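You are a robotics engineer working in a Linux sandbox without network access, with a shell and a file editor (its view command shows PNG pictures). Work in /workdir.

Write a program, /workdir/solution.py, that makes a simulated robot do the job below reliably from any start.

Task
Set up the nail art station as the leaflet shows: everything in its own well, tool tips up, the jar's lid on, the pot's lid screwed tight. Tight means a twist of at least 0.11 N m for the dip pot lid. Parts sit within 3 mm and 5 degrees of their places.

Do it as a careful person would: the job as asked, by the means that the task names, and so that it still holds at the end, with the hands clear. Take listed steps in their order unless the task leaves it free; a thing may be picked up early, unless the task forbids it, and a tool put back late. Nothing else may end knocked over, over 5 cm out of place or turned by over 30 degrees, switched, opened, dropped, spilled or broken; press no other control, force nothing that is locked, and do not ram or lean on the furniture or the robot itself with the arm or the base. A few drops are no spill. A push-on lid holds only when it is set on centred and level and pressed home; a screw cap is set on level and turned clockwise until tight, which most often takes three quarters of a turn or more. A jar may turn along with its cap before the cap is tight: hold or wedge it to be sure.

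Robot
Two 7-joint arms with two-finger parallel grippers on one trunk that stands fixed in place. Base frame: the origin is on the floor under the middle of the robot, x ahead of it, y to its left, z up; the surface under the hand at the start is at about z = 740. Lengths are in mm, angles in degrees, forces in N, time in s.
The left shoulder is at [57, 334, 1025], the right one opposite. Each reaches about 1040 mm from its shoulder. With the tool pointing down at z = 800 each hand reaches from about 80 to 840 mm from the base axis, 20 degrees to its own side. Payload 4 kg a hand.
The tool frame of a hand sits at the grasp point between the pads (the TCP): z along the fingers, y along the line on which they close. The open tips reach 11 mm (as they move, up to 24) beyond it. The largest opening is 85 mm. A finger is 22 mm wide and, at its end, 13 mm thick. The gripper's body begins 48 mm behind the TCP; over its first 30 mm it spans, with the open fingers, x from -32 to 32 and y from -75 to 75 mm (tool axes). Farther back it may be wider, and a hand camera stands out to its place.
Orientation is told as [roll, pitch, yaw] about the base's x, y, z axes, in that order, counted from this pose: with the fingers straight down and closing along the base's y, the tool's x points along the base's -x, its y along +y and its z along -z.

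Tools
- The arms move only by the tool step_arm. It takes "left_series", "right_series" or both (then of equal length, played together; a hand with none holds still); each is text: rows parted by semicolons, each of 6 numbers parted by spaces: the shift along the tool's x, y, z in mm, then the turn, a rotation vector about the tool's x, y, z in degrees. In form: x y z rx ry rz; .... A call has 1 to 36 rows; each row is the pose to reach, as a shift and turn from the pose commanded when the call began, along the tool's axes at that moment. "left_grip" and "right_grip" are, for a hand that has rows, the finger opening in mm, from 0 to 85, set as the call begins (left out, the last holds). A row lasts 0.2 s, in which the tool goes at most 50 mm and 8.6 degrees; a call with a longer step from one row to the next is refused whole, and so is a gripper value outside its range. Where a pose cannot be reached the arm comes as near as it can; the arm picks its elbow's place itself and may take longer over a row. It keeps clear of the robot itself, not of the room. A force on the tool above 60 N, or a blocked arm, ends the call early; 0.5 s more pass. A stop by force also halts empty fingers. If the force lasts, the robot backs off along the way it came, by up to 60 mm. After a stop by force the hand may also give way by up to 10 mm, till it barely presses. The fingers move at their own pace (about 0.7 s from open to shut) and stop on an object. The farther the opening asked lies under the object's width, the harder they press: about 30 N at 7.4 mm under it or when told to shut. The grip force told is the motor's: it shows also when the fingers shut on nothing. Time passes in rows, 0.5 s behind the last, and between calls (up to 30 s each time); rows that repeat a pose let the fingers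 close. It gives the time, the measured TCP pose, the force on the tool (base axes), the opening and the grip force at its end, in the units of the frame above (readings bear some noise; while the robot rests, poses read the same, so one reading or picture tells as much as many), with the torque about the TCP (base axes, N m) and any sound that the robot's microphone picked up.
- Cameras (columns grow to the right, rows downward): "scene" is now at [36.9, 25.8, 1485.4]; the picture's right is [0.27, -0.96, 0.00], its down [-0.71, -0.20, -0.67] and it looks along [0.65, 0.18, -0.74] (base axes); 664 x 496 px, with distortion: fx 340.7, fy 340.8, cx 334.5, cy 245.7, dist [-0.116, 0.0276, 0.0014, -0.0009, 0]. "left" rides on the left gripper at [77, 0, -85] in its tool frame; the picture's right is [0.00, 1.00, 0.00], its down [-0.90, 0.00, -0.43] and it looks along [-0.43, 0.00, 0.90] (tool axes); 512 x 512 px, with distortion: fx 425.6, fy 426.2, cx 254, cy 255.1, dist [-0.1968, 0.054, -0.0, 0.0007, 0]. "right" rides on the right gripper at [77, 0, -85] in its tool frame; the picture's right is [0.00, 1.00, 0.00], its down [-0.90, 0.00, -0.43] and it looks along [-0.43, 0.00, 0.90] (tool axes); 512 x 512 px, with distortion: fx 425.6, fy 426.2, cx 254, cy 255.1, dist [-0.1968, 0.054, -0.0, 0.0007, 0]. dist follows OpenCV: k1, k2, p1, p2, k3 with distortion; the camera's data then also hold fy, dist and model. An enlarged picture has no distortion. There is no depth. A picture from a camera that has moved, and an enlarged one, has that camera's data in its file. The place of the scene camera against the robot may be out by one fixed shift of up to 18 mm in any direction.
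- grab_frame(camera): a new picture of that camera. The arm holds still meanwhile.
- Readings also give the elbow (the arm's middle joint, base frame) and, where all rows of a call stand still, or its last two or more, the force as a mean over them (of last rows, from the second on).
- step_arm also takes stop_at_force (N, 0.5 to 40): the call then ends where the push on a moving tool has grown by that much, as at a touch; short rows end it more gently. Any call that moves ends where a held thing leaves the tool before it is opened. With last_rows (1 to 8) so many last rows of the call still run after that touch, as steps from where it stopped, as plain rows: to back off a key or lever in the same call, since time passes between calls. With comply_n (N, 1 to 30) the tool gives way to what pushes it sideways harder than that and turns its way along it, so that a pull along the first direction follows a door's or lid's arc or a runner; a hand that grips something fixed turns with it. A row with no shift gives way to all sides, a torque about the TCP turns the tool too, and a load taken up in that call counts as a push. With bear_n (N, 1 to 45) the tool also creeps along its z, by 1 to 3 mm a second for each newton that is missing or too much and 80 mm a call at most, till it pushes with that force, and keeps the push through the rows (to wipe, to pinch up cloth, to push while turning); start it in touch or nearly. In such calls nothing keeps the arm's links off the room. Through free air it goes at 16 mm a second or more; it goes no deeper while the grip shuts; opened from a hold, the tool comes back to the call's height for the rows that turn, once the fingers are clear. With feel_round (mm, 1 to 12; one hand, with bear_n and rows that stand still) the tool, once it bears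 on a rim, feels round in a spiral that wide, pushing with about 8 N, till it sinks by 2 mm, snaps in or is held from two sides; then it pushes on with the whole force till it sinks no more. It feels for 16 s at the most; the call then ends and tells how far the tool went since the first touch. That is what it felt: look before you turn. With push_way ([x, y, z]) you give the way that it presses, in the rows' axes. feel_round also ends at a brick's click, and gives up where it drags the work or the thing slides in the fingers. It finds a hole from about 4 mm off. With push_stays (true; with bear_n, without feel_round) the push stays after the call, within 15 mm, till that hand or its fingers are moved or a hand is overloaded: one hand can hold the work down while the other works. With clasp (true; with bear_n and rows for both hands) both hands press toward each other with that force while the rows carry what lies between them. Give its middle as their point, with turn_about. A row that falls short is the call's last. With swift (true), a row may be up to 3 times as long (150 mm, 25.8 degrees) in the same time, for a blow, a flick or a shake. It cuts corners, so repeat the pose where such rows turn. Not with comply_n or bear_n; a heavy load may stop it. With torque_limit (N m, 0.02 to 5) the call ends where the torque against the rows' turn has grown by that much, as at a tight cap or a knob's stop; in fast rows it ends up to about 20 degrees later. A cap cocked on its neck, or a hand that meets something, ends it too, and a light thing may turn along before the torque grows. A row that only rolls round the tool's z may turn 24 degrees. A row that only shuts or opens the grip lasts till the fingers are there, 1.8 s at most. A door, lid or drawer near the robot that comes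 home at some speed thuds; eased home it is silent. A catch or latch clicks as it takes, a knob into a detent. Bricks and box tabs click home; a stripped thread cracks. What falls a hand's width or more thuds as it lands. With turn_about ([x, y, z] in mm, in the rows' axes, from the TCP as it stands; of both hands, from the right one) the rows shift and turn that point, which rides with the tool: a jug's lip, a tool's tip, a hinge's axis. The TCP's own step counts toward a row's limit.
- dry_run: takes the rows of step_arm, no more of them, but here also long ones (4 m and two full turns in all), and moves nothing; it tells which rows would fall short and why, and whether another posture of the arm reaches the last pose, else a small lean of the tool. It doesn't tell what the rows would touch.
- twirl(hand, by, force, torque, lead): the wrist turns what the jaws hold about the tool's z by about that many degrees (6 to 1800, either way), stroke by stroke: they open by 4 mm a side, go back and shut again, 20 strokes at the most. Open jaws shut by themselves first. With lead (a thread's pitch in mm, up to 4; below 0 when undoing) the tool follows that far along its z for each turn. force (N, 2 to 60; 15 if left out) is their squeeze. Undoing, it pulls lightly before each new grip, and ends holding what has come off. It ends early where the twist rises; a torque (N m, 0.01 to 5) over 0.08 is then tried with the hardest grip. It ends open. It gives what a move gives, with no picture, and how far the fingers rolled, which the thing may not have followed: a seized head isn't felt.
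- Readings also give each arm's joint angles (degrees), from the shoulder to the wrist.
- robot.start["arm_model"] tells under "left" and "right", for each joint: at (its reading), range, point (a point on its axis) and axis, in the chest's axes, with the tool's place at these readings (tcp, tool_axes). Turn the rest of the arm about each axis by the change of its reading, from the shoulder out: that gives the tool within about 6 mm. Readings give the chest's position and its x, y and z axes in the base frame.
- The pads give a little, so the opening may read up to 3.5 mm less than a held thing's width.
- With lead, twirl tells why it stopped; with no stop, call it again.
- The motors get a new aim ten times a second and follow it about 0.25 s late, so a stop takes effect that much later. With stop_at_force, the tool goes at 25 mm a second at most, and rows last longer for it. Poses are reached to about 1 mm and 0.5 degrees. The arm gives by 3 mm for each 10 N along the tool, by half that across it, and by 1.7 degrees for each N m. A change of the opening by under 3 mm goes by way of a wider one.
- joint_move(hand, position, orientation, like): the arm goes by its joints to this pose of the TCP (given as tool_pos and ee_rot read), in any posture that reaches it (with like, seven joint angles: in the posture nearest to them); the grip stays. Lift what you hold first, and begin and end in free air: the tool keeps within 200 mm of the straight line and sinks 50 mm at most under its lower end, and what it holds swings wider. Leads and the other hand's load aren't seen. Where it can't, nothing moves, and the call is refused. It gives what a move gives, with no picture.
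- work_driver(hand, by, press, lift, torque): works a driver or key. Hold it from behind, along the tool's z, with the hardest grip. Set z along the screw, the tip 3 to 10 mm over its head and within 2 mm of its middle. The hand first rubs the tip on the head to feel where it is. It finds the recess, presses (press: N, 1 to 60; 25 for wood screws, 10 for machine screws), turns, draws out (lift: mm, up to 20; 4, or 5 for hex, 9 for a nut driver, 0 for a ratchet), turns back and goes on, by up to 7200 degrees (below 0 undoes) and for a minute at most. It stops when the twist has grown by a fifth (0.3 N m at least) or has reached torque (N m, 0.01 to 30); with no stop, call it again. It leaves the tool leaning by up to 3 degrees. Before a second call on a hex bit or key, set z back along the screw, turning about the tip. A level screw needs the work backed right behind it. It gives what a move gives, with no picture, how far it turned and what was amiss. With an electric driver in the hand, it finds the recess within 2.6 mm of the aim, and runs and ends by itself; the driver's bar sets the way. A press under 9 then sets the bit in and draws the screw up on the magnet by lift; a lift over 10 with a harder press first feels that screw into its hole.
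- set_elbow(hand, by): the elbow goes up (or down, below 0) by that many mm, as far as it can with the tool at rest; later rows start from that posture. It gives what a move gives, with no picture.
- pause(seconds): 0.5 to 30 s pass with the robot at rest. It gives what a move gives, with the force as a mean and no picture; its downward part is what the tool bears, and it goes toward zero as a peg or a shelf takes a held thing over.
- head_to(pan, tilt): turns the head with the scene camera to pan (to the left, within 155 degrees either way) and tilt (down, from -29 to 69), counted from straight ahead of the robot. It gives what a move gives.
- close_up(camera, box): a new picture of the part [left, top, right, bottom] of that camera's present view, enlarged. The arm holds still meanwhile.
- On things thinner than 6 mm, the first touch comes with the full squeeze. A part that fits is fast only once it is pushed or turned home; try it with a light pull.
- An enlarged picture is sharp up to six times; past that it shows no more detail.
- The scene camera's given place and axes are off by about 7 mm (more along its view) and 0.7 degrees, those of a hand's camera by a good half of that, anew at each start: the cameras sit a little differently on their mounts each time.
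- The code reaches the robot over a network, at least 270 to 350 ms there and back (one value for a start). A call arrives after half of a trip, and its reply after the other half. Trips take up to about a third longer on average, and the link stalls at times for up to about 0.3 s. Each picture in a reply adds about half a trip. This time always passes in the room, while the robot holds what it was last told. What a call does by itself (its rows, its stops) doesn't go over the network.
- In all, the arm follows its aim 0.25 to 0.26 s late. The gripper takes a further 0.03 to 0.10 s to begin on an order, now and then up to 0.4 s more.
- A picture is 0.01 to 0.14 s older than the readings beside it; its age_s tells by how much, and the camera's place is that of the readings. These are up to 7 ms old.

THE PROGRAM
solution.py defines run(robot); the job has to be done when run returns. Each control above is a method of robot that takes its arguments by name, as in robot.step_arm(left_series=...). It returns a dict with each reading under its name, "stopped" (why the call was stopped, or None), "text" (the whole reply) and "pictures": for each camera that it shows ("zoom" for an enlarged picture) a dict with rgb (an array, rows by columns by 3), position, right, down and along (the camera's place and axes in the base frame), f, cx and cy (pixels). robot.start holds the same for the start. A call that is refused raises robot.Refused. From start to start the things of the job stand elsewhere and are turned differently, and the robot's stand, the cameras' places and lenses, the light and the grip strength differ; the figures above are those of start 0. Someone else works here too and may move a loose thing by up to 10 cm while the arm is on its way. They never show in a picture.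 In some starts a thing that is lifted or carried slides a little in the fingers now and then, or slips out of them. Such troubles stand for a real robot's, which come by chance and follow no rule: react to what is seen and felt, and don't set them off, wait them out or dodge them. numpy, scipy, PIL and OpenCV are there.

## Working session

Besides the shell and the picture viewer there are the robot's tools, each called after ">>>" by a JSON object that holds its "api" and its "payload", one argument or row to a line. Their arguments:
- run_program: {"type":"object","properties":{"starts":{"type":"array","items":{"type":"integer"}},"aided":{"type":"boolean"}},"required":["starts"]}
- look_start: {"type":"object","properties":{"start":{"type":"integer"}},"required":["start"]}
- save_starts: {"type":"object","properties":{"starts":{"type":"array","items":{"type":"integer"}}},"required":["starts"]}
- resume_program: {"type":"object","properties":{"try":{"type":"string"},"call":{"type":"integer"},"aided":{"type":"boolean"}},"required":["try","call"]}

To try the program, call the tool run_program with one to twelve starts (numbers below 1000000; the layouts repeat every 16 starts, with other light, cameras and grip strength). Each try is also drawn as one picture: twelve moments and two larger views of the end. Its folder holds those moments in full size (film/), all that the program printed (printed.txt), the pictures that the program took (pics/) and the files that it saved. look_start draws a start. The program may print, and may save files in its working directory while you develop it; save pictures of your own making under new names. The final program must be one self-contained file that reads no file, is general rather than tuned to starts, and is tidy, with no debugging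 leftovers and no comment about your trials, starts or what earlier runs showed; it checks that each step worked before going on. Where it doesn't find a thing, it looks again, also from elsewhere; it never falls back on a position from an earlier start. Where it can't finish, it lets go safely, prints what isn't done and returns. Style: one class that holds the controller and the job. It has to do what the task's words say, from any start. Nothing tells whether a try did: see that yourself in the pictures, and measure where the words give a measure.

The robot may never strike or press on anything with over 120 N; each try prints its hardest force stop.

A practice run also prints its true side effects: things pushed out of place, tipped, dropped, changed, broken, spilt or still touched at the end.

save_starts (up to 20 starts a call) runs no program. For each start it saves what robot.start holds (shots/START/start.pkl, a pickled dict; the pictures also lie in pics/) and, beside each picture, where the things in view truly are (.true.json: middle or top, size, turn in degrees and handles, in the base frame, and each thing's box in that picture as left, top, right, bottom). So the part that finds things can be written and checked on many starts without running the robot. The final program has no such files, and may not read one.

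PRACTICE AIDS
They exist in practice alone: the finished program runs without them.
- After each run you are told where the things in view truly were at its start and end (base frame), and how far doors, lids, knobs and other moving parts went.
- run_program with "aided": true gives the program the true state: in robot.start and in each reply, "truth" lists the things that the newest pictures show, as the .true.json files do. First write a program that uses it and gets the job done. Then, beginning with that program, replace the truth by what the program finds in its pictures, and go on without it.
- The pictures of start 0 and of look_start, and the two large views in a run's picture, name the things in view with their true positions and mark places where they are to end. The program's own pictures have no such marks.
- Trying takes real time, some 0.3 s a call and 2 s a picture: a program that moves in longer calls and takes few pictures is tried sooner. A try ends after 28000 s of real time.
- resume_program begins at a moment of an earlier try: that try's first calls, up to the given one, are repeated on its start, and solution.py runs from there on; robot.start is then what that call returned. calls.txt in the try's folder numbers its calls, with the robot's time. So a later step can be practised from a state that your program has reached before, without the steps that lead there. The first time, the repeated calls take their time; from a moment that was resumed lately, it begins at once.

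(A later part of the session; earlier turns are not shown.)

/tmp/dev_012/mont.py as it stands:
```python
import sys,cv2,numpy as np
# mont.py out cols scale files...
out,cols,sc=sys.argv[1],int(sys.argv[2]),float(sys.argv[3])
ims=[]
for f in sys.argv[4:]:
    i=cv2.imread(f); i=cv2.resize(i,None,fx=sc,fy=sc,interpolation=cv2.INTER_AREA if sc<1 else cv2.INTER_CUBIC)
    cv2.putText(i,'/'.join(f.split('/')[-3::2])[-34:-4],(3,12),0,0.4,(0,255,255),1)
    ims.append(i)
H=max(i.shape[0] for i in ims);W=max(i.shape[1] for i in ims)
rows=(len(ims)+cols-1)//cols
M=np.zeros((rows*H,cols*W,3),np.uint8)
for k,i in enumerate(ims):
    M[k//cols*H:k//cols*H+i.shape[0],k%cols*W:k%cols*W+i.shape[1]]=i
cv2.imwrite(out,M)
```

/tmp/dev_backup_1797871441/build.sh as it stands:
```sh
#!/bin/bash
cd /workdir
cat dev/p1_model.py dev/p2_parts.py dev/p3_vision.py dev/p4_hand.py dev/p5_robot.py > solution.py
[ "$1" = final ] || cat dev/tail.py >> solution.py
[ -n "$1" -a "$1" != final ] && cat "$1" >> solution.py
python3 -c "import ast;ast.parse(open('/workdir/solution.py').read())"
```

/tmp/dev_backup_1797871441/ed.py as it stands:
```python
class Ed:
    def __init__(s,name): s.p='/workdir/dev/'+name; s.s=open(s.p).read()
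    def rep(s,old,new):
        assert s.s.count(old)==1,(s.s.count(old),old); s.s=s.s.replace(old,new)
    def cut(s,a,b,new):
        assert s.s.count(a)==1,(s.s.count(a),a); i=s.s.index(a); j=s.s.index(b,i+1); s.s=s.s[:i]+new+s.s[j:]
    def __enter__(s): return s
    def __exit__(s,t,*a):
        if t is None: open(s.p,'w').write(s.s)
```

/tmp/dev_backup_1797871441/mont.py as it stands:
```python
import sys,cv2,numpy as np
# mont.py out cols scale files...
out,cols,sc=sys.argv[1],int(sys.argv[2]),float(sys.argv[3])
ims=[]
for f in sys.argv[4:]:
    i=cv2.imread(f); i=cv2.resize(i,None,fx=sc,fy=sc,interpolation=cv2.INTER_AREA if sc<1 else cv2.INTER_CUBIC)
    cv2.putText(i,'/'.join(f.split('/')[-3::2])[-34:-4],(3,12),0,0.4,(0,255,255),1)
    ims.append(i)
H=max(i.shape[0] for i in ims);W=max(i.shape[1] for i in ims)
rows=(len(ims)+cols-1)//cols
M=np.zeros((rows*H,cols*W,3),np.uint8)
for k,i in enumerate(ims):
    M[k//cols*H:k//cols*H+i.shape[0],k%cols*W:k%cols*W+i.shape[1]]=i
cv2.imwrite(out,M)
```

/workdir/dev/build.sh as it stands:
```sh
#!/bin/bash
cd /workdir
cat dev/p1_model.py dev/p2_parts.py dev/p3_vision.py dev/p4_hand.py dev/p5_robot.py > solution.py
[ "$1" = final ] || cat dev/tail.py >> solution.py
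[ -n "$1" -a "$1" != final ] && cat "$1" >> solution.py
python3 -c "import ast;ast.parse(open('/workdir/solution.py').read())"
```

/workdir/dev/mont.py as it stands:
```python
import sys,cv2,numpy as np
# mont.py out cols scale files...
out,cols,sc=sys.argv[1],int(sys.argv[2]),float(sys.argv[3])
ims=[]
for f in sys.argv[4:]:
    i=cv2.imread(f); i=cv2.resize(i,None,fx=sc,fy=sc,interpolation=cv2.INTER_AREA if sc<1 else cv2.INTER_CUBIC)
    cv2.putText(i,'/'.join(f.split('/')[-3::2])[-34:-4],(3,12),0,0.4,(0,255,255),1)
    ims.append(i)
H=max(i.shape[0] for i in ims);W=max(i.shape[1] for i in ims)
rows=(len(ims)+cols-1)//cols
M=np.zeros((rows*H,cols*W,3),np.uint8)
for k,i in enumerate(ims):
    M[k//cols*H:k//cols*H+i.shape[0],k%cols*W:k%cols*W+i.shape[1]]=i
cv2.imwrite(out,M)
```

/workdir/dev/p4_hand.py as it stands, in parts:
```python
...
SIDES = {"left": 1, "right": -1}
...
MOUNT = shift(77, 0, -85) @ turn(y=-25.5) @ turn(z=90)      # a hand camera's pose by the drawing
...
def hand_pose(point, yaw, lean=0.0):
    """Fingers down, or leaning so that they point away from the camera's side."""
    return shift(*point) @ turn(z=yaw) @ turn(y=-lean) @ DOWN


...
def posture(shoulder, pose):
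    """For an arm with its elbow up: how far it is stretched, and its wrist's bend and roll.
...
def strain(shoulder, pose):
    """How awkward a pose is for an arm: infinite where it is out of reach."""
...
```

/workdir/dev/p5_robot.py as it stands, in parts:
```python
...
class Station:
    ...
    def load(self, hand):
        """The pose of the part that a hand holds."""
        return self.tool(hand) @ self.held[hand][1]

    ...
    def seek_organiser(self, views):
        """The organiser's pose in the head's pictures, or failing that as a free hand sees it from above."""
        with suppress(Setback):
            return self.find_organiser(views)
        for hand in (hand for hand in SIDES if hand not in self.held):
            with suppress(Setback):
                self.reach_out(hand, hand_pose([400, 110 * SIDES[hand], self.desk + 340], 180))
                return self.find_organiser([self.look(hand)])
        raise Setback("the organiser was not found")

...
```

```bash
cd /workdir/dev; sed -n 760,1040p p5_robot.py; ls ../runs/038_start446/pics | head -30
```

```text
        if not touched and not (norm(self.ground - self.load(hand)[:3, 3], axis=1) < 40).any():
            raise Setback("there is nothing under it")
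        self.release(hand)
        self.lose(name, self.places[name])

    def meeting(self, giver, inside, most=90):
        """The pose in which a hand holds a part out to the other; both lean alike, this one by so much at most."""
        side, way, lean = SIDES[giver], np.sign(inside[0, 2]), (180 - tilt_of(inside)) / 2
        return hand_pose([450, 70 * side, self.desk + 225], 90 * side * way, -min(lean, most) * way)

    def hand_over(self, giver):
        """Passes a part that is held round its waist to the other hand, which takes it by its upper end.

        The two hands close at right angles, so that between them they centre it both ways.
        """
        name, inside, _ = self.held[giver]
        taker, model = OTHER[giver], self.models[name]
        self.reach_out(giver, self.meeting(giver, inside, most=46))
        self.settle(giver, self.meeting(giver, inside), within=3.0)
        self.sight_load(giver, self.look(giver))
        pose = self.load(giver)
        across = bearing(np.cross(self.tool(giver)[:3, 1], pose[:3, 2]) @ pose[:3, :3])
        goal = min((pose @ grasp_on(name, across + yaw) for yaw in (90, -90)),
                   key=lambda goal: strain(self.shoulders[taker], goal))
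        self.travel(taker, goal @ shift(z=model.tips - model.height - 50), grip=min(model.width + 26, 72))
        self.settle(taker, goal @ shift(z=model.tips - model.height - 10), within=1.5)
        if self.feel(taker, goal, force=5, pace=5):
            raise Setback("the hands met")
        self.settle(taker, goal, within=0.9)
        self.close(taker, name, self.load(giver), model.width)
        del self.held[giver]
        self.grip(giver, girth(model) + 24)
        self.move(giver, self.tool(giver) @ shift(z=-80), pace=25)
        self.park(giver)
        return taker

    def follow(self, organiser):
        """Takes note of the organiser's new pose; what stands in it has gone along."""
        for name in self.seated & set(self.places):
            self.places[name] = organiser @ inv(self.organiser) @ self.places[name]
        self.organiser = organiser

    def line_up(self, hand, rim):
        """Holds a part over its place and looks at both; gives the part's pose in that place."""
        name = self.held[hand][0]
        for _ in range(3):
            cost, by = self.settings(hand, name, inv(self.held[hand][1]), self.target(name), self.obstacles())
            if cost == np.inf:
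                raise Setback("it cannot be set in its place as it is held")
            over = shift(z=rim + (65 if name in LIDS else 45)) @ self.target(name) @ turn(z=by)
            self.reach_out(hand, over @ inv(self.held[hand][1]))
            view = self.look(hand)
            if self.sight_load(hand, view) > 5:
                raise Setback("it has swung in the fingers")
            try:
                self.follow(self.sight_organiser(view))
            except Setback:
                self.resurvey()
                continue
            if norm((self.target(name) - self.load(hand))[:2, 3]) < 12:
                if name in LIDS:
                    self.sight_vessel(view, LIDS[name][0])
                return self.target(name) @ turn(z=by)
        raise Setback("it could not be lined up with its place")

    def sight_vessel(self, view, name):
        """Finds just where the jar or the pot stands under its lid."""
        fit = polish([view], self.models[name], self.places[name], self.blockers(name), 2.5, rise=0.5)
        if fit.support < 0.4:
            self.lose(name, self.places[name])
            raise Setback(f"the {name} was not seen")
        self.places[name] = fit.pose

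    def lower(self, hand, place, rim, seat):
        """Lowers a held part gently until it touches; tells how far over its place it is then."""
        goal = place @ inv(self.held[hand][1])
        if self.load(hand)[2, 3] - place[2, 3] > rim + 12:
            self.settle(hand, shift(z=rim + 30) @ goal, within=4.0)
            if self.feel(hand, shift(z=rim + 3) @ goal, force=4, pace=5):
                return self.load(hand)[2, 3] - place[2, 3]
        self.settle(hand, shift(z=rim + 3) @ goal, within=0.7)
        heights = [rim + 2]
        while heights[-1] > seat - 4:
            heights.append(heights[-1] - (3.5 if seat + 5 < heights[-1] < rim - 3 else 0.8))
        start = shift(z=goal[2, 3] - self.tool(hand)[2, 3]) @ self.tool(hand)
        self.play(hand, [shift(z=height) @ start for height in heights], stop_at_force=2.5)
        return self.load(hand)[2, 3] - place[2, 3]

    def insert(self, hand, rim, seat=0.0):
        """Finds a held part's way in: over its place, it rests at seat when it is in, and at rim if not."""
        for reach, count in ((0, 2), (1.2, 4), (2.2, 7), (1.2, 4)):
            place = self.line_up(hand, rim)
            for index in range(count + 1):
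                nudge = apply(turn(z=360 * index / count), [reach * (index > 0), 0, 0])
                height = self.lower(hand, shift(*nudge) @ place, rim, seat)
                if height < (rim + seat) / 2:
                    return height
                if height > rim + 2:
                    name, _, width = self.held[hand]        # it touched early, so it has slid in the fingers
                    slid = inv(self.tool(hand)) @ shift(z=rim - height) @ self.load(hand)
                    self.held[hand] = name, slid, width
        raise Setback("it did not go in")

    def press(self, hand, force):
        """Pushes a held part down until it bears with this force."""
        self.feel(hand, shift(z=-20) @ self.tool(hand), force=force, pace=1.2)

    def screw(self, hand):
        """Sets the pot's lid on its thread and turns it until the twist is well over what counts as tight."""
        self.insert(hand, rim=8.4, seat=4.6)
        self.play(hand, [self.tool(hand)] * 5, bear_n=6)
        self.places["pot lid"] = self.load(hand)
        del self.held[hand]
        stopped = self.call("twirl", hand=hand, by=1000, force=30, torque=TIGHT, lead=PITCH)
        rolled = self.readings["fingers rolled"]
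        tight = "torque asked for" in (stopped or "") and rolled > 250
        if tight:
            self.models["pot"] = CLOSED_POT
            self.seated.add("pot lid")
            del self.places["pot lid"]
        else:
            self.call("twirl", hand=hand, by=-min(rolled + 90, 720), force=40, lead=-PITCH)
        self.grip(hand, self.models["pot lid"].width + 22)
        self.withdraw(hand)
        if not tight:
            raise Setback("it did not screw down tight")

    # ------------------------------------------------------------------------------- the job

    def in_place(self, views, name):
        """Whether the pictures show a part in its place, however it is turned."""
        model, target = self.models[name], self.target(name)
        yaw, blockers = bearing((inv(target) @ self.places[name])[:, 0]), self.blockers(name)
        if name in TOOLS:
            fit = refine_leaning(views, model, target @ turn(z=yaw), blockers)
        else:
            fit = surest(refine_level(views, model, target @ turn(z=yaw + by), blockers, reach=3, rise=0.5)
                         for by in ((0, -6, 6) if model.square else (0,)))
        if fit.support > 0.4 and norm(apply(inv(target) @ fit.pose, [0, 0, 25])[:2]) < 3:
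            self.places[name] = fit.pose
            return True
        return False

    def askew(self, name, pose):
        """By how much a part at this pose is turned from how the leaflet shows it."""
        period = self.models[name].period
        return wrap(bearing((inv(self.target(name)) @ pose)[:, 0]), period) if period else 0.0

    def check(self, hand, name):
        """Looks whether a part sits in its place."""
        view = self.look(hand)
        self.follow(self.sight_organiser(view))
        if not self.in_place([view], name):
            self.seated.discard(name)
            raise Setback(f"the {name} does not sit in its place")
        self.seated.add(name)
        self.read_turn(view, name)
        if name == "flat brush":
            pose = self.places[name]
            tip = self.look_closely(hand, view, apply(pose, BRISTLES.solids[0].middle))
            self.places[name] = pose @ turn(z=bristles_turn(tip, pose))

    def inspect(self):
        """Looks the whole station over from several sides, and takes note of what does not sit in its place."""
        middle = apply(self.organiser, [0, 0, TOP])
        hand, views = "left" if middle[1] > 0 else "right", []
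        for view in self.views_round(hand, middle, ((-100, 310, 130), (0, 320, 110), (100, 310, 130), (180, 330, 60))):
            try:
                view.pose = self.organiser @ inv(self.sight_organiser(view)) @ view.pose
            except Setback:
                self.resurvey()
                raise
            views.append(view)
        if not views:
            raise Setback("the station cannot be looked over")
        for name in PARTS:
            shown = name in self.seated and name in self.places and not (name == "jar" and "jar lid" in self.seated)
            if shown and not self.in_place(views, name) and not any(self.in_place([view], name) for view in views):
                self.lose(name, self.places[name])

    def true_up(self, name):
        """Sets a part upright in its well, and turns it so that it faces as in the leaflet."""
        hand = self.pick(name).hand
        upright = levelled(self.load(hand) @ PIVOT) @ inv(PIVOT)
        self.move(hand, upright @ turn(z=-self.askew(name, upright)) @ inv(self.held[hand][1]))
        self.release(hand)
        self.check(hand, name)

    def put_away(self, name):
        """Takes a part from where it is to its place."""
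        way = self.pick(name)
        hand = way.hand
        if way.passed and (way.direct or name not in TOOLS):
            hand = self.hand_over(hand)
        if not way.direct:
            self.put_aside(hand)
            return
        if name == "pot lid":
            self.screw(hand)
            self.check(hand, "pot")
            return
        height = self.insert(hand, 7 if name in LIDS else WELLS[name][3])
        if name == "jar lid" or height > 2:
            self.press(hand, 20 if name == "jar lid" else 9)
        self.release(hand)
        self.check(hand, name)

    def recover(self):
        """Frees the hands after a setback: what they hold is set down, and they go up."""
        for hand in list(self.held):
            if self.slipped(hand):
                self.lose(self.held[hand][0], self.load(hand))
                del self.held[hand]
        together = norm((self.tool("left") - self.tool("right"))[:3, 3]) < 150
        for hand in SIDES:
            if hand not in self.held and (together or self.tool(hand)[2, 3] < self.desk + 120):
                self.grip(hand, self.width(hand) + 12)
                self.withdraw(hand)
        for hand in list(self.held):
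            with suppress(Setback):
                self.put_aside(hand)
            if hand in self.held:
                self.let_go(hand)
        for hand in filter(self.twisted, SIDES):
            self.park(hand)

    def attempt(self, action, *arguments):
        """Tries a step once, with free hands; tells whether it worked."""
        try:
            self.recover()
            action(*arguments)
            return True
        except (Setback, ArithmeticError, LookupError, ValueError) as setback:
            print(f"Could not {action.__name__.replace('_', ' ')}", *(f"({what})" for what in arguments), "-", setback)
            return False

    def crooked(self, name):
        """Whether a part that sits in its well leans there, or faces the wrong way."""
        pose = self.places[name]
        return tilt_of(pose) > 1.9 or abs(self.askew(name, pose)) > (4.5 if name in SQUARE_BOTTLES else 2.5)

    def undone(self):
        """The parts that are not yet as the leaflet shows them, in its order."""
        return [name for name in PARTS if name not in self.seated or name in self.places and self.crooked(name)]

    def work(self):
        """Puts the parts away in the leaflet's order, until a last look finds nothing that can be bettered."""
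        tries, inspected = dict.fromkeys([*PARTS, "inspection"], 0), False
        while True:
            ready = [name for name in self.undone()
                     if tries[name] < TRIES and (name not in LIDS or LIDS[name][0] in self.seated)]
            if ready:
                tries[ready[0]] += 1
                in_well = ready[0] in self.seated and ready[0] not in SQUARE_BOTTLES     # a well hides a bottle's turn
                self.attempt(self.true_up if in_well else self.put_away, ready[0])
                inspected = False
            elif inspected or tries["inspection"] == TRIES:
                return
            else:
                tries["inspection"] += 1
                inspected = self.attempt(self.inspect)

    def run(self):
        """Does the job, takes the hands clear, and tells what is left undone."""
        if any(self.attempt(self.get_ready) for _ in range(3)):
            self.work()
        for hand in SIDES:
            any(self.attempt(self.park, hand) for _ in range(3))
        undone = self.undone()
        print(f"Not done: {', '.join(undone)}." if undone else "The station is set up.")


def run(robot):
    Station(robot).run()
000_left.json
000_left.png
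000_right.json
000_right.png
000_scene.json
000_scene.png
006_zoom.json
006_zoom.png
007_zoom.json
007_zoom.png
008_zoom.json
008_zoom.png
011_left.json
011_left.png
015_right.json
015_right.png
019_zoom.json
019_zoom.png
020_zoom.json
020_zoom.png
021_zoom.json
021_zoom.png
024_left.json
024_left.png
028_right.json
028_right.png
032_zoom.json
032_zoom.png
033_zoom.json
033_zoom.png
```

```bash
cd /workdir/dev; python3 mont.py /tmp/a.png 3 0.8 ../runs/038_start446/pics/000_scene.png ../runs/038_start446/pics/011_left.png ../runs/038_start446/pics/015_right.png; cat exp6.py; grep -n "WORK_AREA" p*.py | head -3; sed -n 1,140p p3_vision.py
```

```text
class Blind(Dev):
    def find_organiser(s,views):
        if len(views)==3: raise Setback('blind')
        try: p=super().find_organiser(views)
        except Setback: s.note('hand did not find it'); raise
        s.note('hand found',p,s.err('organiser',p)); return p
    def work(s):
        for n,p in s.places.items(): s.note('PLACE',n,s.err(n,p))
        s.note('scene',vector_of(s.scene_error)); s.seated=set(PARTS); s.places={}
Dev=Blind
p2_parts.py:4:WORK_AREA = (230, 920, -540, 680)
p3_vision.py:351:    spots = sheet(WORK_AREA, 5, height)
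p5_robot.py:263:        for rough in stencil(views, "wood", sheet(WORK_AREA, 5, self.desk + TOP), box, box + [-30, 30, -30, 30]):
# ------------------------------------------------------------------------------------ vision

# Hue with its spread, saturation range, and brightness range counted in the desk's brightness.
COLOURS = {
    "wood": (26, 14, 0.22, 0.80, 0.9, 99), "beech": (36, 18, 0.00, 0.68, 1.3, 99),
    "teal": (166, 20, 0.28, 1.00, 0.0, 99), "purple": (282, 42, 0.17, 0.75, 0.0, 99),
    "pink": (333, 16, 0.22, 0.80, 0.8, 99), "orange": (25, 12, 0.72, 1.00, 0.6, 99),
    "green": (128, 24, 0.38, 1.00, 0.0, 99), "brown": (14, 26, 0.30, 1.00, 0.0, 1.5),
    "cream": (40, 25, 0.00, 0.42, 1.3, 99), "white": (40, 180, 0.00, 0.28, 1.4, 99),
    "black": (40, 180, 0.00, 0.60, 0.0, 1.0), "red": (352, 14, 0.50, 1.00, 0.6, 99),
    "blue": (221, 16, 0.42, 1.00, 0.5, 99), "yellow": (52, 11, 0.36, 1.00, 1.0, 99),
    "steel": (40, 180, 0.00, 0.32, 1.2, 99), "paper": (50, 24, 0.06, 0.26, 0.85, 99),
    "desk": (40, 180, 0.00, 0.26, 0.0, 99),
}


def make_view(picture, pose, ground):
    """A picture with its lens and its camera's pose, balanced so that the desk at these spots is grey."""
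    rgb = cv2.GaussianBlur(picture["rgb"].astype(np.float32), (0, 0), 0.7)
    view = SimpleNamespace(
        rgb=rgb, pose=pose, focal=np.array([picture["f"], picture.get("fy", picture["f"])]),
        centre=np.array([picture["cx"], picture["cy"]]), size=np.array(rgb.shape[1::-1]),
        lens=np.array(picture.get("dist", np.zeros(5))), likeness={}, blockers=[])
    desk = desk_colour(view, ground)
    gain = 1 + (desk.mean(-1, keepdims=True) / desk - 1) * ramp(rgb.max(2), 255, 215)[..., None]
    view.hsv = cv2.cvtColor((rgb * gain).astype(np.float32), cv2.COLOR_RGB2HSV)
    view.level = np.minimum(desk.mean(-1), 130)
    return view


def greyish(colours, tint):
    top = colours.max(-1)
    return (top - colours.min(-1) < tint * top) & (top > 20) & (top < 215)


def desk_colour(view, ground):
    """The desk's colour at each pixel, by the nearest of these spots on it; without any, the picture's grey."""
    pixels = project(view, ground)
    pixels = pixels[in_picture(view, pixels) & greyish(sample(view.rgb, pixels), 0.45)]
    if len(pixels) < 16:
        return np.median(np.vstack([view.rgb[greyish(view.rgb, 0.27)], [70, 70, 70]]), axis=0)
    nodes = (np.dstack(np.meshgrid(range(8), range(8))) + 0.5) * view.size / 8
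    nearest = cKDTree(pixels).query(nodes, min(len(pixels), 120))[1]
    return cv2.resize(np.median(sample(view.rgb, pixels)[nearest], axis=2), view.size)


def camera_pose(picture):
    pose = shift(*picture["position"])
    axes = np.stack([picture["right"], picture["down"], picture["along"]], 1)
    pose[:3, :3] = Rotation.from_matrix(axes).as_matrix()
    return pose


def project(view, points):
    """The pixels at which these points show."""
    local = (points - view.pose[:3, 3]) @ view.pose[:3, :3]
    depth = np.maximum(local[..., 2], 1.0)
    x, y = np.clip(local[..., 0] / depth, -2, 2), np.clip(local[..., 1] / depth, -2, 2)
    k1, k2, p1, p2, k3 = view.lens
    r = x * x + y * y
    gain = 1 + r * (k1 + r * (k2 + r * k3))
    bent = np.stack([x * gain + 2 * p1 * x * y + p2 * (r + 2 * x * x),
                     y * gain + 2 * p2 * x * y + p1 * (r + 2 * y * y)], -1)
    return bent * view.focal + view.centre


def pixels_per_mm(view, point):
    return view.focal[0] / max((point - view.pose[:3, 3]) @ view.pose[:3, 2], 50.0)


def in_picture(view, pixels, margin=2.0):
    return ((pixels >= margin) & (pixels <= view.size - 1 - margin)).all(-1)


def sample(image, pixels):
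    """The image at these pixels, and nought outside it."""
    flat = pixels.reshape(-1, 2).astype(np.float32)
    padded = np.vstack([flat, np.zeros((1024 - len(flat) % 1024, 2), np.float32)])
    values = cv2.remap(image, padded.reshape(-1, 1024, 2), None, cv2.INTER_LINEAR)
    return values.reshape(len(padded), -1)[:len(flat)].reshape(pixels.shape[:-1] + image.shape[2:])


def likeness(view, colour):
    """How much each pixel looks like the colour, from 0 to 1."""
    if colour not in view.likeness:
        hue, spread, pale, deep, dark, bright = COLOURS[colour]
        h, s, v = cv2.split(view.hsv)
        glare = ramp(v, 180, 215)       # bright colours pale and drift
        tint = ramp(abs(wrap(h - hue)) - 12 * glare, spread + 10, spread)
        shade = ramp(v / view.level, dark - 0.25, dark) * ramp(v / view.level, bright + 0.5, bright)
        depth = ramp(s, deep + 0.12, deep)
        if pale:
            depth *= ramp(s * (1 + 0.5 * glare), max(pale - 0.12, pale / 2), pale)
        else:
            tint = np.maximum(tint, ramp(s, 0.2, 0.1))
        burnt = 0.6 * ramp(view.rgb.min(2), 205, 235) * (dark >= 0.8)       # light colours burn out to white
        view.likeness[colour] = np.maximum(tint * shade * depth, burnt).astype(np.float32)
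    return view.likeness[colour]


def hidden(eye, points, blockers):
    """Which points lie behind or in one of the blockers: (solid, pose, added thickness)."""
    covered = np.zeros(len(points), bool)
    for body, pose, margin in blockers:
        back = inv(pose)
        start = apply(back, eye)
        rays = apply(back, points) - start
        nearest = np.clip(rays @ (body.middle - start) / (rays * rays).sum(1), 0, 1)
        near = norm(start + nearest[:, None] * rays - body.middle, axis=1) < body.reach + margin + 1
        if near.any():
            outside = body.planes[:, :3] @ start + body.planes[:, 3] - margin
            slope = rays[near] @ body.planes[:, :3].T
            crossing = -outside / np.where(abs(slope) < 1e-9, 1e-9, slope)
            enter = np.where(slope < 0, crossing, 0).max(1)
            leave = np.where(slope >= 0, crossing, 1).min(1)
            covered[near] |= np.maximum(enter, 0) < np.minimum(leave, 1)
    return covered


def outline(view, model, pose, blockers=()):
    """Points on the edges that a part shows at this pose, with their normals in the picture."""
    eye = view.pose[:3, 3]
    loops = []
    for index, body in enumerate(model.solids):
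        if body.colour is None:
            continue
        local = apply(inv(view.pose) @ pose, body.corners)
        flat = (local[:, :2] / np.maximum(local[:, 2:], 1.0)).astype(np.float32)
        order = cv2.convexHull(flat, clockwise=False, returnPoints=False).ravel()
        loops.append((index, body.corners[order]))
    loops += [(-1, rim) for rim in model.rims]
    pitch = max(model.radius, model.height / 2) ** 0.5 / 2.6
    points, tangents, owners = [], [], []
    for index, loop in loops:
        sides = np.roll(loop, -1, 0) - loop
        shares = np.maximum(norm(sides, axis=1) / pitch, 0.6)
        ends = np.cumsum(shares)
        marks = np.arange(0.5, ends[-1])
        which = np.searchsorted(ends, marks)
        points.append(loop[which] + sides[which] * (1 - (ends[which] - marks) / shares[which])[:, None])
```

View /tmp/a.png

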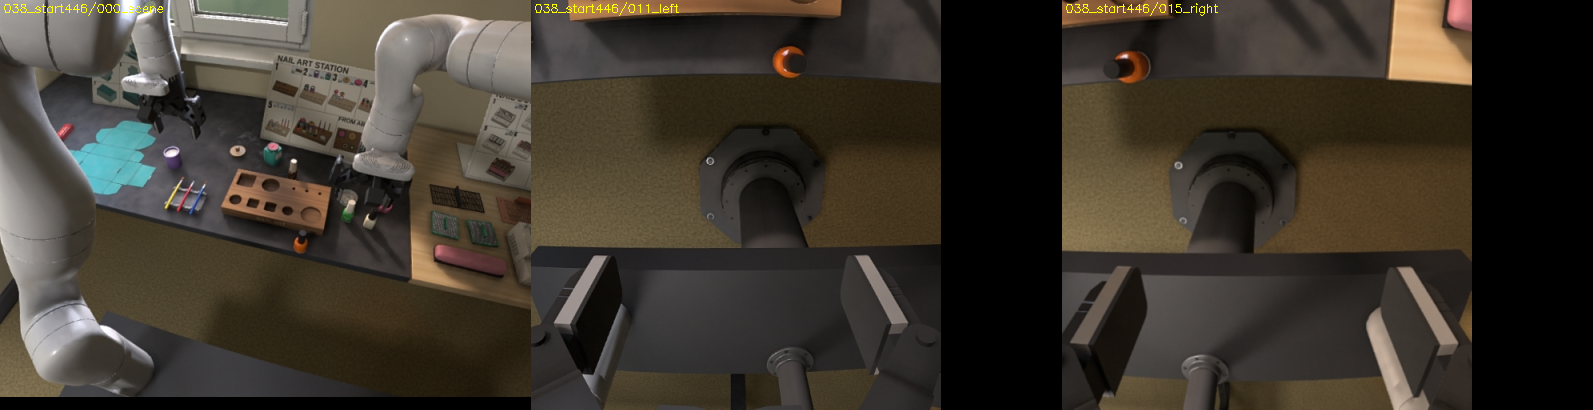

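```bash
cd /workdir/dev; cat p4_hand.py; cat tail.py | head -80
```

```text
# ---------------------------------------------------------------------------- hands and arms

SIDES = {"left": 1, "right": -1}
OTHER = {"left": "right", "right": "left"}
DOWN = np.diag([-1.0, 1.0, -1.0, 1.0])
MOUNT = shift(77, 0, -85) @ turn(y=-25.5) @ turn(z=90)      # a hand camera's pose by the drawing
UPPER_ARM, FOREARM, WRIST = 421.0, 314.0, 310.0
STEEP = 60      # the most that a hand leans when it sets a part down upright


def hand_pose(point, yaw, lean=0.0):
    """Fingers down, or leaning so that they point away from the camera's side."""
    return shift(*point) @ turn(z=yaw) @ turn(y=-lean) @ DOWN


def fingertip(width):
    """How far the fingertips reach beyond the grasp point at this opening."""
    return np.sqrt(57.5 ** 2 - (width / 2 - 5.5) ** 2) - 33


@lru_cache(maxsize=None)
def grasp_on(name, yaw, lean=0, hold=None):
    """A hand's pose in a part's frame: on its upper end, or across it at a hold (a height and its width)."""
    model, slant = PARTS[name], np.radians(abs(lean))
    if hold:
        return hand_pose([0, 0, hold[0]], yaw, lean) @ shift(z=8 - fingertip(hold[1]))
    height = max(model.tips + 8, 2.5 + 8 * np.cos(slant) + 11 * np.sin(slant))
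    return hand_pose([0, 0, height], yaw, lean) @ shift(z=8 - fingertip(model.width))


@lru_cache
def hand_solids(width):
    """The hand's bodies at this opening; the four of the fingers come first."""
    tip, half = fingertip(width), width / 2
    pad = (11, [(half, tip), (half + 9, tip), (half + 14, tip - 12), (half + 14, tip - 38), (half, tip - 38)])
    links = (19, [(half + 1, tip - 40), (half + 17, tip - 28), (half + 32, tip - 50), (66, -72), (8, -80)])
    fingers = [solid(None, [(x, side * y, z) for x in (-depth, depth) for y, z in profile])
               for depth, profile in (pad, links) for side in (-1, 1)]
    return [*fingers, solid(None, rectangle(-48, 32, 45), rectangle(-78, 38, 68), rectangle(-100, 40, 68)),
            solid(None, rectangle(-68, 32, 48, (64, 0)), rectangle(-130, 36, 48, (68, 0))),
            solid(None, ring(-100, 50)[::5], ring(-WRIST - 45, 50)[::5])]


def hand_bodies(width):
    return hand_solids(int(np.clip(round(width), 0, 85)))


def lookout(pose):
    """The pose from which a hand looks at what it is about to grip, or has let go of."""
    return pose @ shift(z=-100)


def posture(shoulder, pose):
    """For an arm with its elbow up: how far it is stretched, and its wrist's bend and roll.

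    The roll runs from 0 to 360 between the last joint's stops.
    """
    span = apply(pose, [0, 0, -WRIST]) - shoulder
    stretch = norm(span)
    along = span / stretch
    rising = UP - along * along[2]
    near = (UPPER_ARM ** 2 - FOREARM ** 2 + stretch ** 2) / (2 * stretch)
    forearm = span - near * along - np.sqrt(max(UPPER_ARM ** 2 - near ** 2, 0)) * rising / norm(rising)
    pivot = np.cross(forearm, pose[:3, 2]) @ pose[:3, :3]
    return stretch, angle_between(forearm, pose[:3, 2]), np.degrees(np.arctan2(-pivot[0], pivot[1])) % 360


def strain(shoulder, pose):
    """How awkward a pose is for an arm: infinite where it is out of reach."""
    stretch, bend, roll = posture(shoulder, pose)
    from_trunk = norm(apply(pose, [0, 0, -WRIST])[:2])
    if not (280 < stretch < 715 and 12 < bend < 108 and 25 < roll < 335 and from_trunk > 250):
        return np.inf
    return (8 * ((roll - 180) / 120) ** 2 + max(stretch - 680, 0) / 4 + max(330 - stretch, 0) / 4
            + max(25 - bend, 0))


def drawn_in(shoulder, pose):
    """A pose with the fingers down that is near this one, and no harder to reach."""
    spot = min(apply(pose, [[0, 0, 0], [0, 0, -WRIST]]), key=lambda spot: norm((spot - shoulder)[:2]))
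    return hand_pose([*spot[:2], pose[2, 3]], attitude_of(pose)[0])


def attitude_of(pose):
    """A hand's yaw, pitch and roll, counted from fingers down."""
    return Rotation.from_matrix((pose @ DOWN)[:3, :3]).as_euler("ZYX", degrees=True)


def between(start, end, count, extra=0.0):
    """So many poses on the way from start to end, with an extra turn about the vertical."""
    first = attitude_of(start)
    change = wrap(attitude_of(end) - first) + [extra, 0, 0]
    poses = []
    for share in np.arange(1, count + 1) / count:
        pose = shift(*(start[:3, 3] + share * (end[:3, 3] - start[:3, 3])))
        pose[:3, :3] = Rotation.from_euler("ZYX", first + share * change, degrees=True).as_matrix()
        poses.append(pose @ DOWN)
    return poses


def line(start, end, pace=40.0, extra=0.0):
    """The rows from start to end, none longer than pace."""
    swing = norm(wrap(attitude_of(end) - attitude_of(start)) + [extra, 0, 0])
    count = max(norm(end[:3, 3] - start[:3, 3]) / pace, swing / 7.5, 1)
    return between(start, end, int(np.ceil(count - 1e-6)), extra)




# ---- development only
import time, pickle, traceback, os
NAMES={'wipes jar':'jar','dip pot':'pot','wipes jar lid':'jar lid','dip pot lid':'pot lid','mixing saucer':'saucer','cocoa polish bottle':'cocoa','jade polish bottle':'jade','ivory polish bottle':'ivory','amber polish bottle':'amber','flat brush':'flat brush','striping brush':'striping brush','marbling tool':'marbling tool','desk organiser':'organiser'}
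def _f(v):
    if isinstance(v,np.ndarray) and v.shape==(4,4): return str(np.round(v[:3,3],1).tolist())+'@%.1f'%bearing(v[:,0] if v[2,2]>.7 else v[:,2])+('' if v[2,2]>.9999 else '/%.1f'%np.degrees(np.arccos(np.clip(v[2,2],-1,1))))
    if isinstance(v,np.ndarray): return str(np.round(v,1).tolist())
    if isinstance(v,(float,np.floating)): return '%.2f'%v
    return str(v)
class Spy:
    def __init__(s,robot): s._r=robot; s.start=robot.start; s.Refused=robot.Refused; s.n=0; s.truth={}; s.on=None
    def __getattr__(s,k):
        f=getattr(s._r,k)
        def g(**a):
            s.n+=1; r=f(**a)
            for t in r.get('truth') or []:
                if t['name'] in NAMES: s.truth[NAMES[t['name']]]=t
            if s.on: s.on(k,a,r)
            return r
        return g
class Dev(Station):
    limit=8
    def __init__(s,robot):
        s.out=open('trace.txt','w'); s.t0=time.time(); s.snaps=[]
        super().__init__(Spy(robot)); s.robot.on=s.on; s.moves=[]
    def on(s,k,a,r):
        if k in('grab_frame','close_up'): return
        h=a.get('hand') or ('left' if 'left_series' in a else 'right')
        o={x:y for x,y in a.items() if 'series' not in x}
        n=len(a.get(h+'_series','').split(';'))
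        s.moves.append((s.robot.n,k,h,a,{x:y for x,y in r.items() if x not in('truth','pictures')}))
        s.out.write('   . %d t%.0f %s %s n%d %s -> %s %s w%.1f F%s M%s j%s %s\n'%(s.robot.n,r.get('t',0),k[:4],h[0],n,o or '',r[h+'_tool_pos'],r[h+'_ee_rot'],r[h+'_width'],r[h+'_contact_force'],r[h+'_moment'],np.round(r[h+'_joint angles']).astype(int).tolist(),(r.get('stopped') or '')[:110]))
        if k=='twirl': s.note('twirl',r.get('fingers rolled'),r['stopped'])
        for x in r:
            if 'sound' in x or 'heard' in x: s.note('SOUND',x,r[x])
    def note(s,*w,**k):
        s.out.write('%d t%.0f r%.0f '%(s.robot.n,s.readings.get('t',0),time.time()-s.t0)+' '.join([_f(x) for x in w]+['%s=%s'%(a,_f(b)) for a,b in k.items()])+'\n'); s.out.flush()
        if w and w[0]=='SETBACK':
            s.sb=getattr(s,'sb',0)+1
            if s.sb<5 and 'dropped' not in w: print(s.robot.n,*[x[:70] for x in w[1:-1]])
            if s.sb>s.limit: raise RuntimeError('too many')
    def err(s,name,pose):
        t=s.robot.truth.get(name)
        if not t or pose is None: return ''
        m=ORGANISER if name=='organiser' else PARTS[name]
        return 'err'+_f(apply(pose,[0,0,t['size'][2]/2])-t['centre'])+' true@%s/%s'%(t['yaw'],t['tilt'])
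    def snap(s,views):
        s.snaps.append(dict(n=s.robot.n,views=[dict(pose=v.pose,blockers=[(b.corners,p,m) for b,p,m in v.blockers]) for v in views],state=pickle.dumps({k:v for k,v in vars(s).items() if k in('readings','mounts','scene_error','desk','organiser','leaflets','rest','ground','places','held','models','seated','mirages','last_seen')}),truth=dict(s.robot.truth)))
    def look(s,hand):
        v=super().look(hand); s.snap([v]); return v
    def look_closely(s,*a):
        v=super().look_closely(*a); s.snap([v]); return v
    def check(s,hand,name):
        super().check(hand,name)
        if name=='flat brush': s.note('spin',s.askew(name,s.places[name]),'true',wrap(s.robot.truth.get(name,{'yaw':np.nan})['yaw']-bearing(s.organiser[:,0]),180))
    def survey(s):
        v=super().survey(); s.snap(v); return v
    def calibrate(s,hand):
        super().calibrate(hand); s.note('mount',hand,vector_of(inv(MOUNT)@s.mounts[hand]),s.organiser,s.err('organiser',s.organiser))
    def find_leaflets(s,v):
        super().find_leaflets(v); s.note('leaflets',*s.leaflets)
    def find(s,views,name,*a,**k):
        f=super().find(views,name,*a,**k); s.note('find',name,f.score,f.support,f.pose,s.err(name,f.pose)); return f
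    def search_round(s,name,spot):
        r=super().search_round(name,spot); p=s.places.get(name); s.note('round',name,spot,r,p,s.err(name,p) or [s.robot.truth.get(name,{}).get(k) for k in('centre','tilt')]); return r
    def attempt(s,action,*a):
        try:
            s.recover(); action(*a); return True
        except (Setback, ArithmeticError, LookupError, ValueError) as e:
            s.note('SETBACK',*a,str(e) if isinstance(e,Setback) else 'BUG '+repr(e),'@'+'<'.join(f.name for f in traceback.extract_tb(e.__traceback__)[:0:-1])); return False
    def lower(s,hand,*a):
        h=super().lower(hand,*a); s.note('lower',s.held[hand][0],h,(s.load(hand)-a[0])[:2,3]); return h
    def in_place(s,views,name):
        r=super().in_place(views,name); p=s.places[name]; s.note('in place',name,r,refine_level(views,s.models[name],p,s.blockers(name),reach=2).support,(p-s.target(name))[:2,3],s.askew(name,p),s.err(name,p)); return r
    def close(s,hand,name,*a):
        super().close(hand,name,*a); s.note('closed',name,s.width(hand),s.err(name,s.load(hand)))
    def sight(s,views,name):
        d=super().sight(views,name); s.note('sight',name,d,s.places[name],s.err(name,s.places[name])); return d
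    def sight_load(s,hand,view):
```

```bash
cd /workdir/dev; cat v.py | head -30; cat > t53.py <<'E'
exec(open('v.py').read())
for side in (1,-1):
  for x in (440,470,500):
    p=hand_pose([x,110*side,740+330],180,-25); c=p@MOUNT
    print(side,x,np.round(c[:3,3]),np.round(c[:3,2],2),np.round(posture(np.array([57,334*side,1025]),p)),strain(np.array([57,334*side,1025]),p))
import glob,json
L=[]
for s in range(400,416):
    t=json.load(open(glob.glob(f'../shots/{s}/pics/*scene.true.json')[0]))
    t=t if isinstance(t,list) else t.get('things',t)
    for o in t:
        if o['name']=='desk organiser': print(s%16,o['centre'],o['yaw'])
E
python3 t53.py
```

```text
import pickle,time,json,sys
for f in ('p1_model','p2_parts','p3_vision','p4_hand','p5_robot'):
    exec(compile(open('/workdir/dev/%s.py'%f).read(),'/workdir/dev/%s.py'%f,'exec'))
NAMES={'wipes jar':'jar','dip pot':'pot','wipes jar lid':'jar lid','dip pot lid':'pot lid','mixing saucer':'saucer','cocoa polish bottle':'cocoa','jade polish bottle':'jade','ivory polish bottle':'ivory','amber polish bottle':'amber','flat brush':'flat brush','striping brush':'striping brush','marbling tool':'marbling tool','desk organiser':'organiser'}
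def true_poses(truth):
    out={}
    for t in truth:
        n=NAMES.get(t['name'])
        if n is None: continue
        h=t['size'][2]
        if t['tilt']>80 and n in PARTS and n in TOOLS:
            out[n]=shift(*t['centre'])@turn(z=t['yaw']+90)@turn(y=90)@shift(z=-h/2)
        else: out[n]=shift(*t['centre'])@turn(z=t['yaw'])@shift(z=-h/2)
    return out
def draw(img,view,model,pose,col=(0,255,0),blockers=()):
    e=outline(view,model,pose,blockers)
    for p in project(view,apply(pose,e.points)):
        if 0<=p[0]<img.shape[1] and 0<=p[1]<img.shape[0]: img[int(round(min(p[1],img.shape[0]-1))),int(round(min(p[0],img.shape[1]-1)))]=col
def model_of(n): return ORGANISER if n=='organiser' else PARTS[n]
def mock(s):
    return Station(SimpleNamespace(Refused=KeyError,start=pickle.load(open(f'/workdir/shots/{s%16}/start.pkl','rb'))))
def f_(v):
    return str(np.round(v[:3,3],1).tolist())+'@%.1f'%bearing(v[:,0] if v[2,2]>.7 else v[:,2])

from PIL import Image
import glob
def load_pic(path):
    j=json.load(open(path[:-4]+'.json')); j['rgb']=np.array(Image.open(path).convert('RGB')); return j
def snaps(run):
    all_=pickle.load(open(f'/workdir/runs/{run}/snaps.pkl','rb'))
1 440 [ 474.  110. 1180.] [-0.01  0.   -1.  ] [469.  55. 231.] 1.4224290774773034
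1 470 [ 504.  110. 1180.] [-0.01  0.   -1.  ] [486.  55. 227.] 1.2222135658355253
1 500 [ 534.  110. 1180.] [-0.01  0.   -1.  ] [504.  54. 224.] 1.051510360703272
-1 440 [ 474. -110. 1180.] [-0.01  0.   -1.  ] [469.  55. 129.] 1.422429077477305
-1 470 [ 504. -110. 1180.] [-0.01  0.   -1.  ] [486.  55. 133.] 1.2222135658355266
-1 500 [ 534. -110. 1180.] [-0.01  0.   -1.  ] [504.  54. 136.] 1.0515103607032732
0 [557.0, 99.0, 757.0] -100.0
1 [459.0, 52.0, 757.0] -85.0
2 [504.0, 8.0, 757.0] -91.0
3 [394.0, -4.0, 757.0] -95.0
4 [443.0, 171.0, 757.0] -91.0
5 [382.0, -7.0, 757.0] -82.0
6 [498.0, 90.0, 757.0] -90.0
7 [439.0, 12.0, 757.0] -92.0
8 [517.0, 100.0, 757.0] 0.0
9 [427.0, 93.0, 757.0] -98.0
10 [501.0, 65.0, 757.0] -89.0
11 [488.0, -45.0, 757.0] -91.0
12 [522.0, 96.0, 757.0] -84.0
13 [536.0, -87.0, 757.0] -92.0
14 [598.0, 140.0, 757.0] -90.0
15 [508.0, -1.0, 757.0] -94.0
```

```bash
cd /workdir/dev; python3 - <<'E'
from ed import Ed
with Ed('p5_robot.py') as e:
    e.rep("hand_pose([400, 110 * SIDES[hand], self.desk + 340], 180))","hand_pose([480, 100 * SIDES[hand], self.desk + 330], 180, -25))")
E
./build.sh dev/exp6.py
```

```text
(no output)
```

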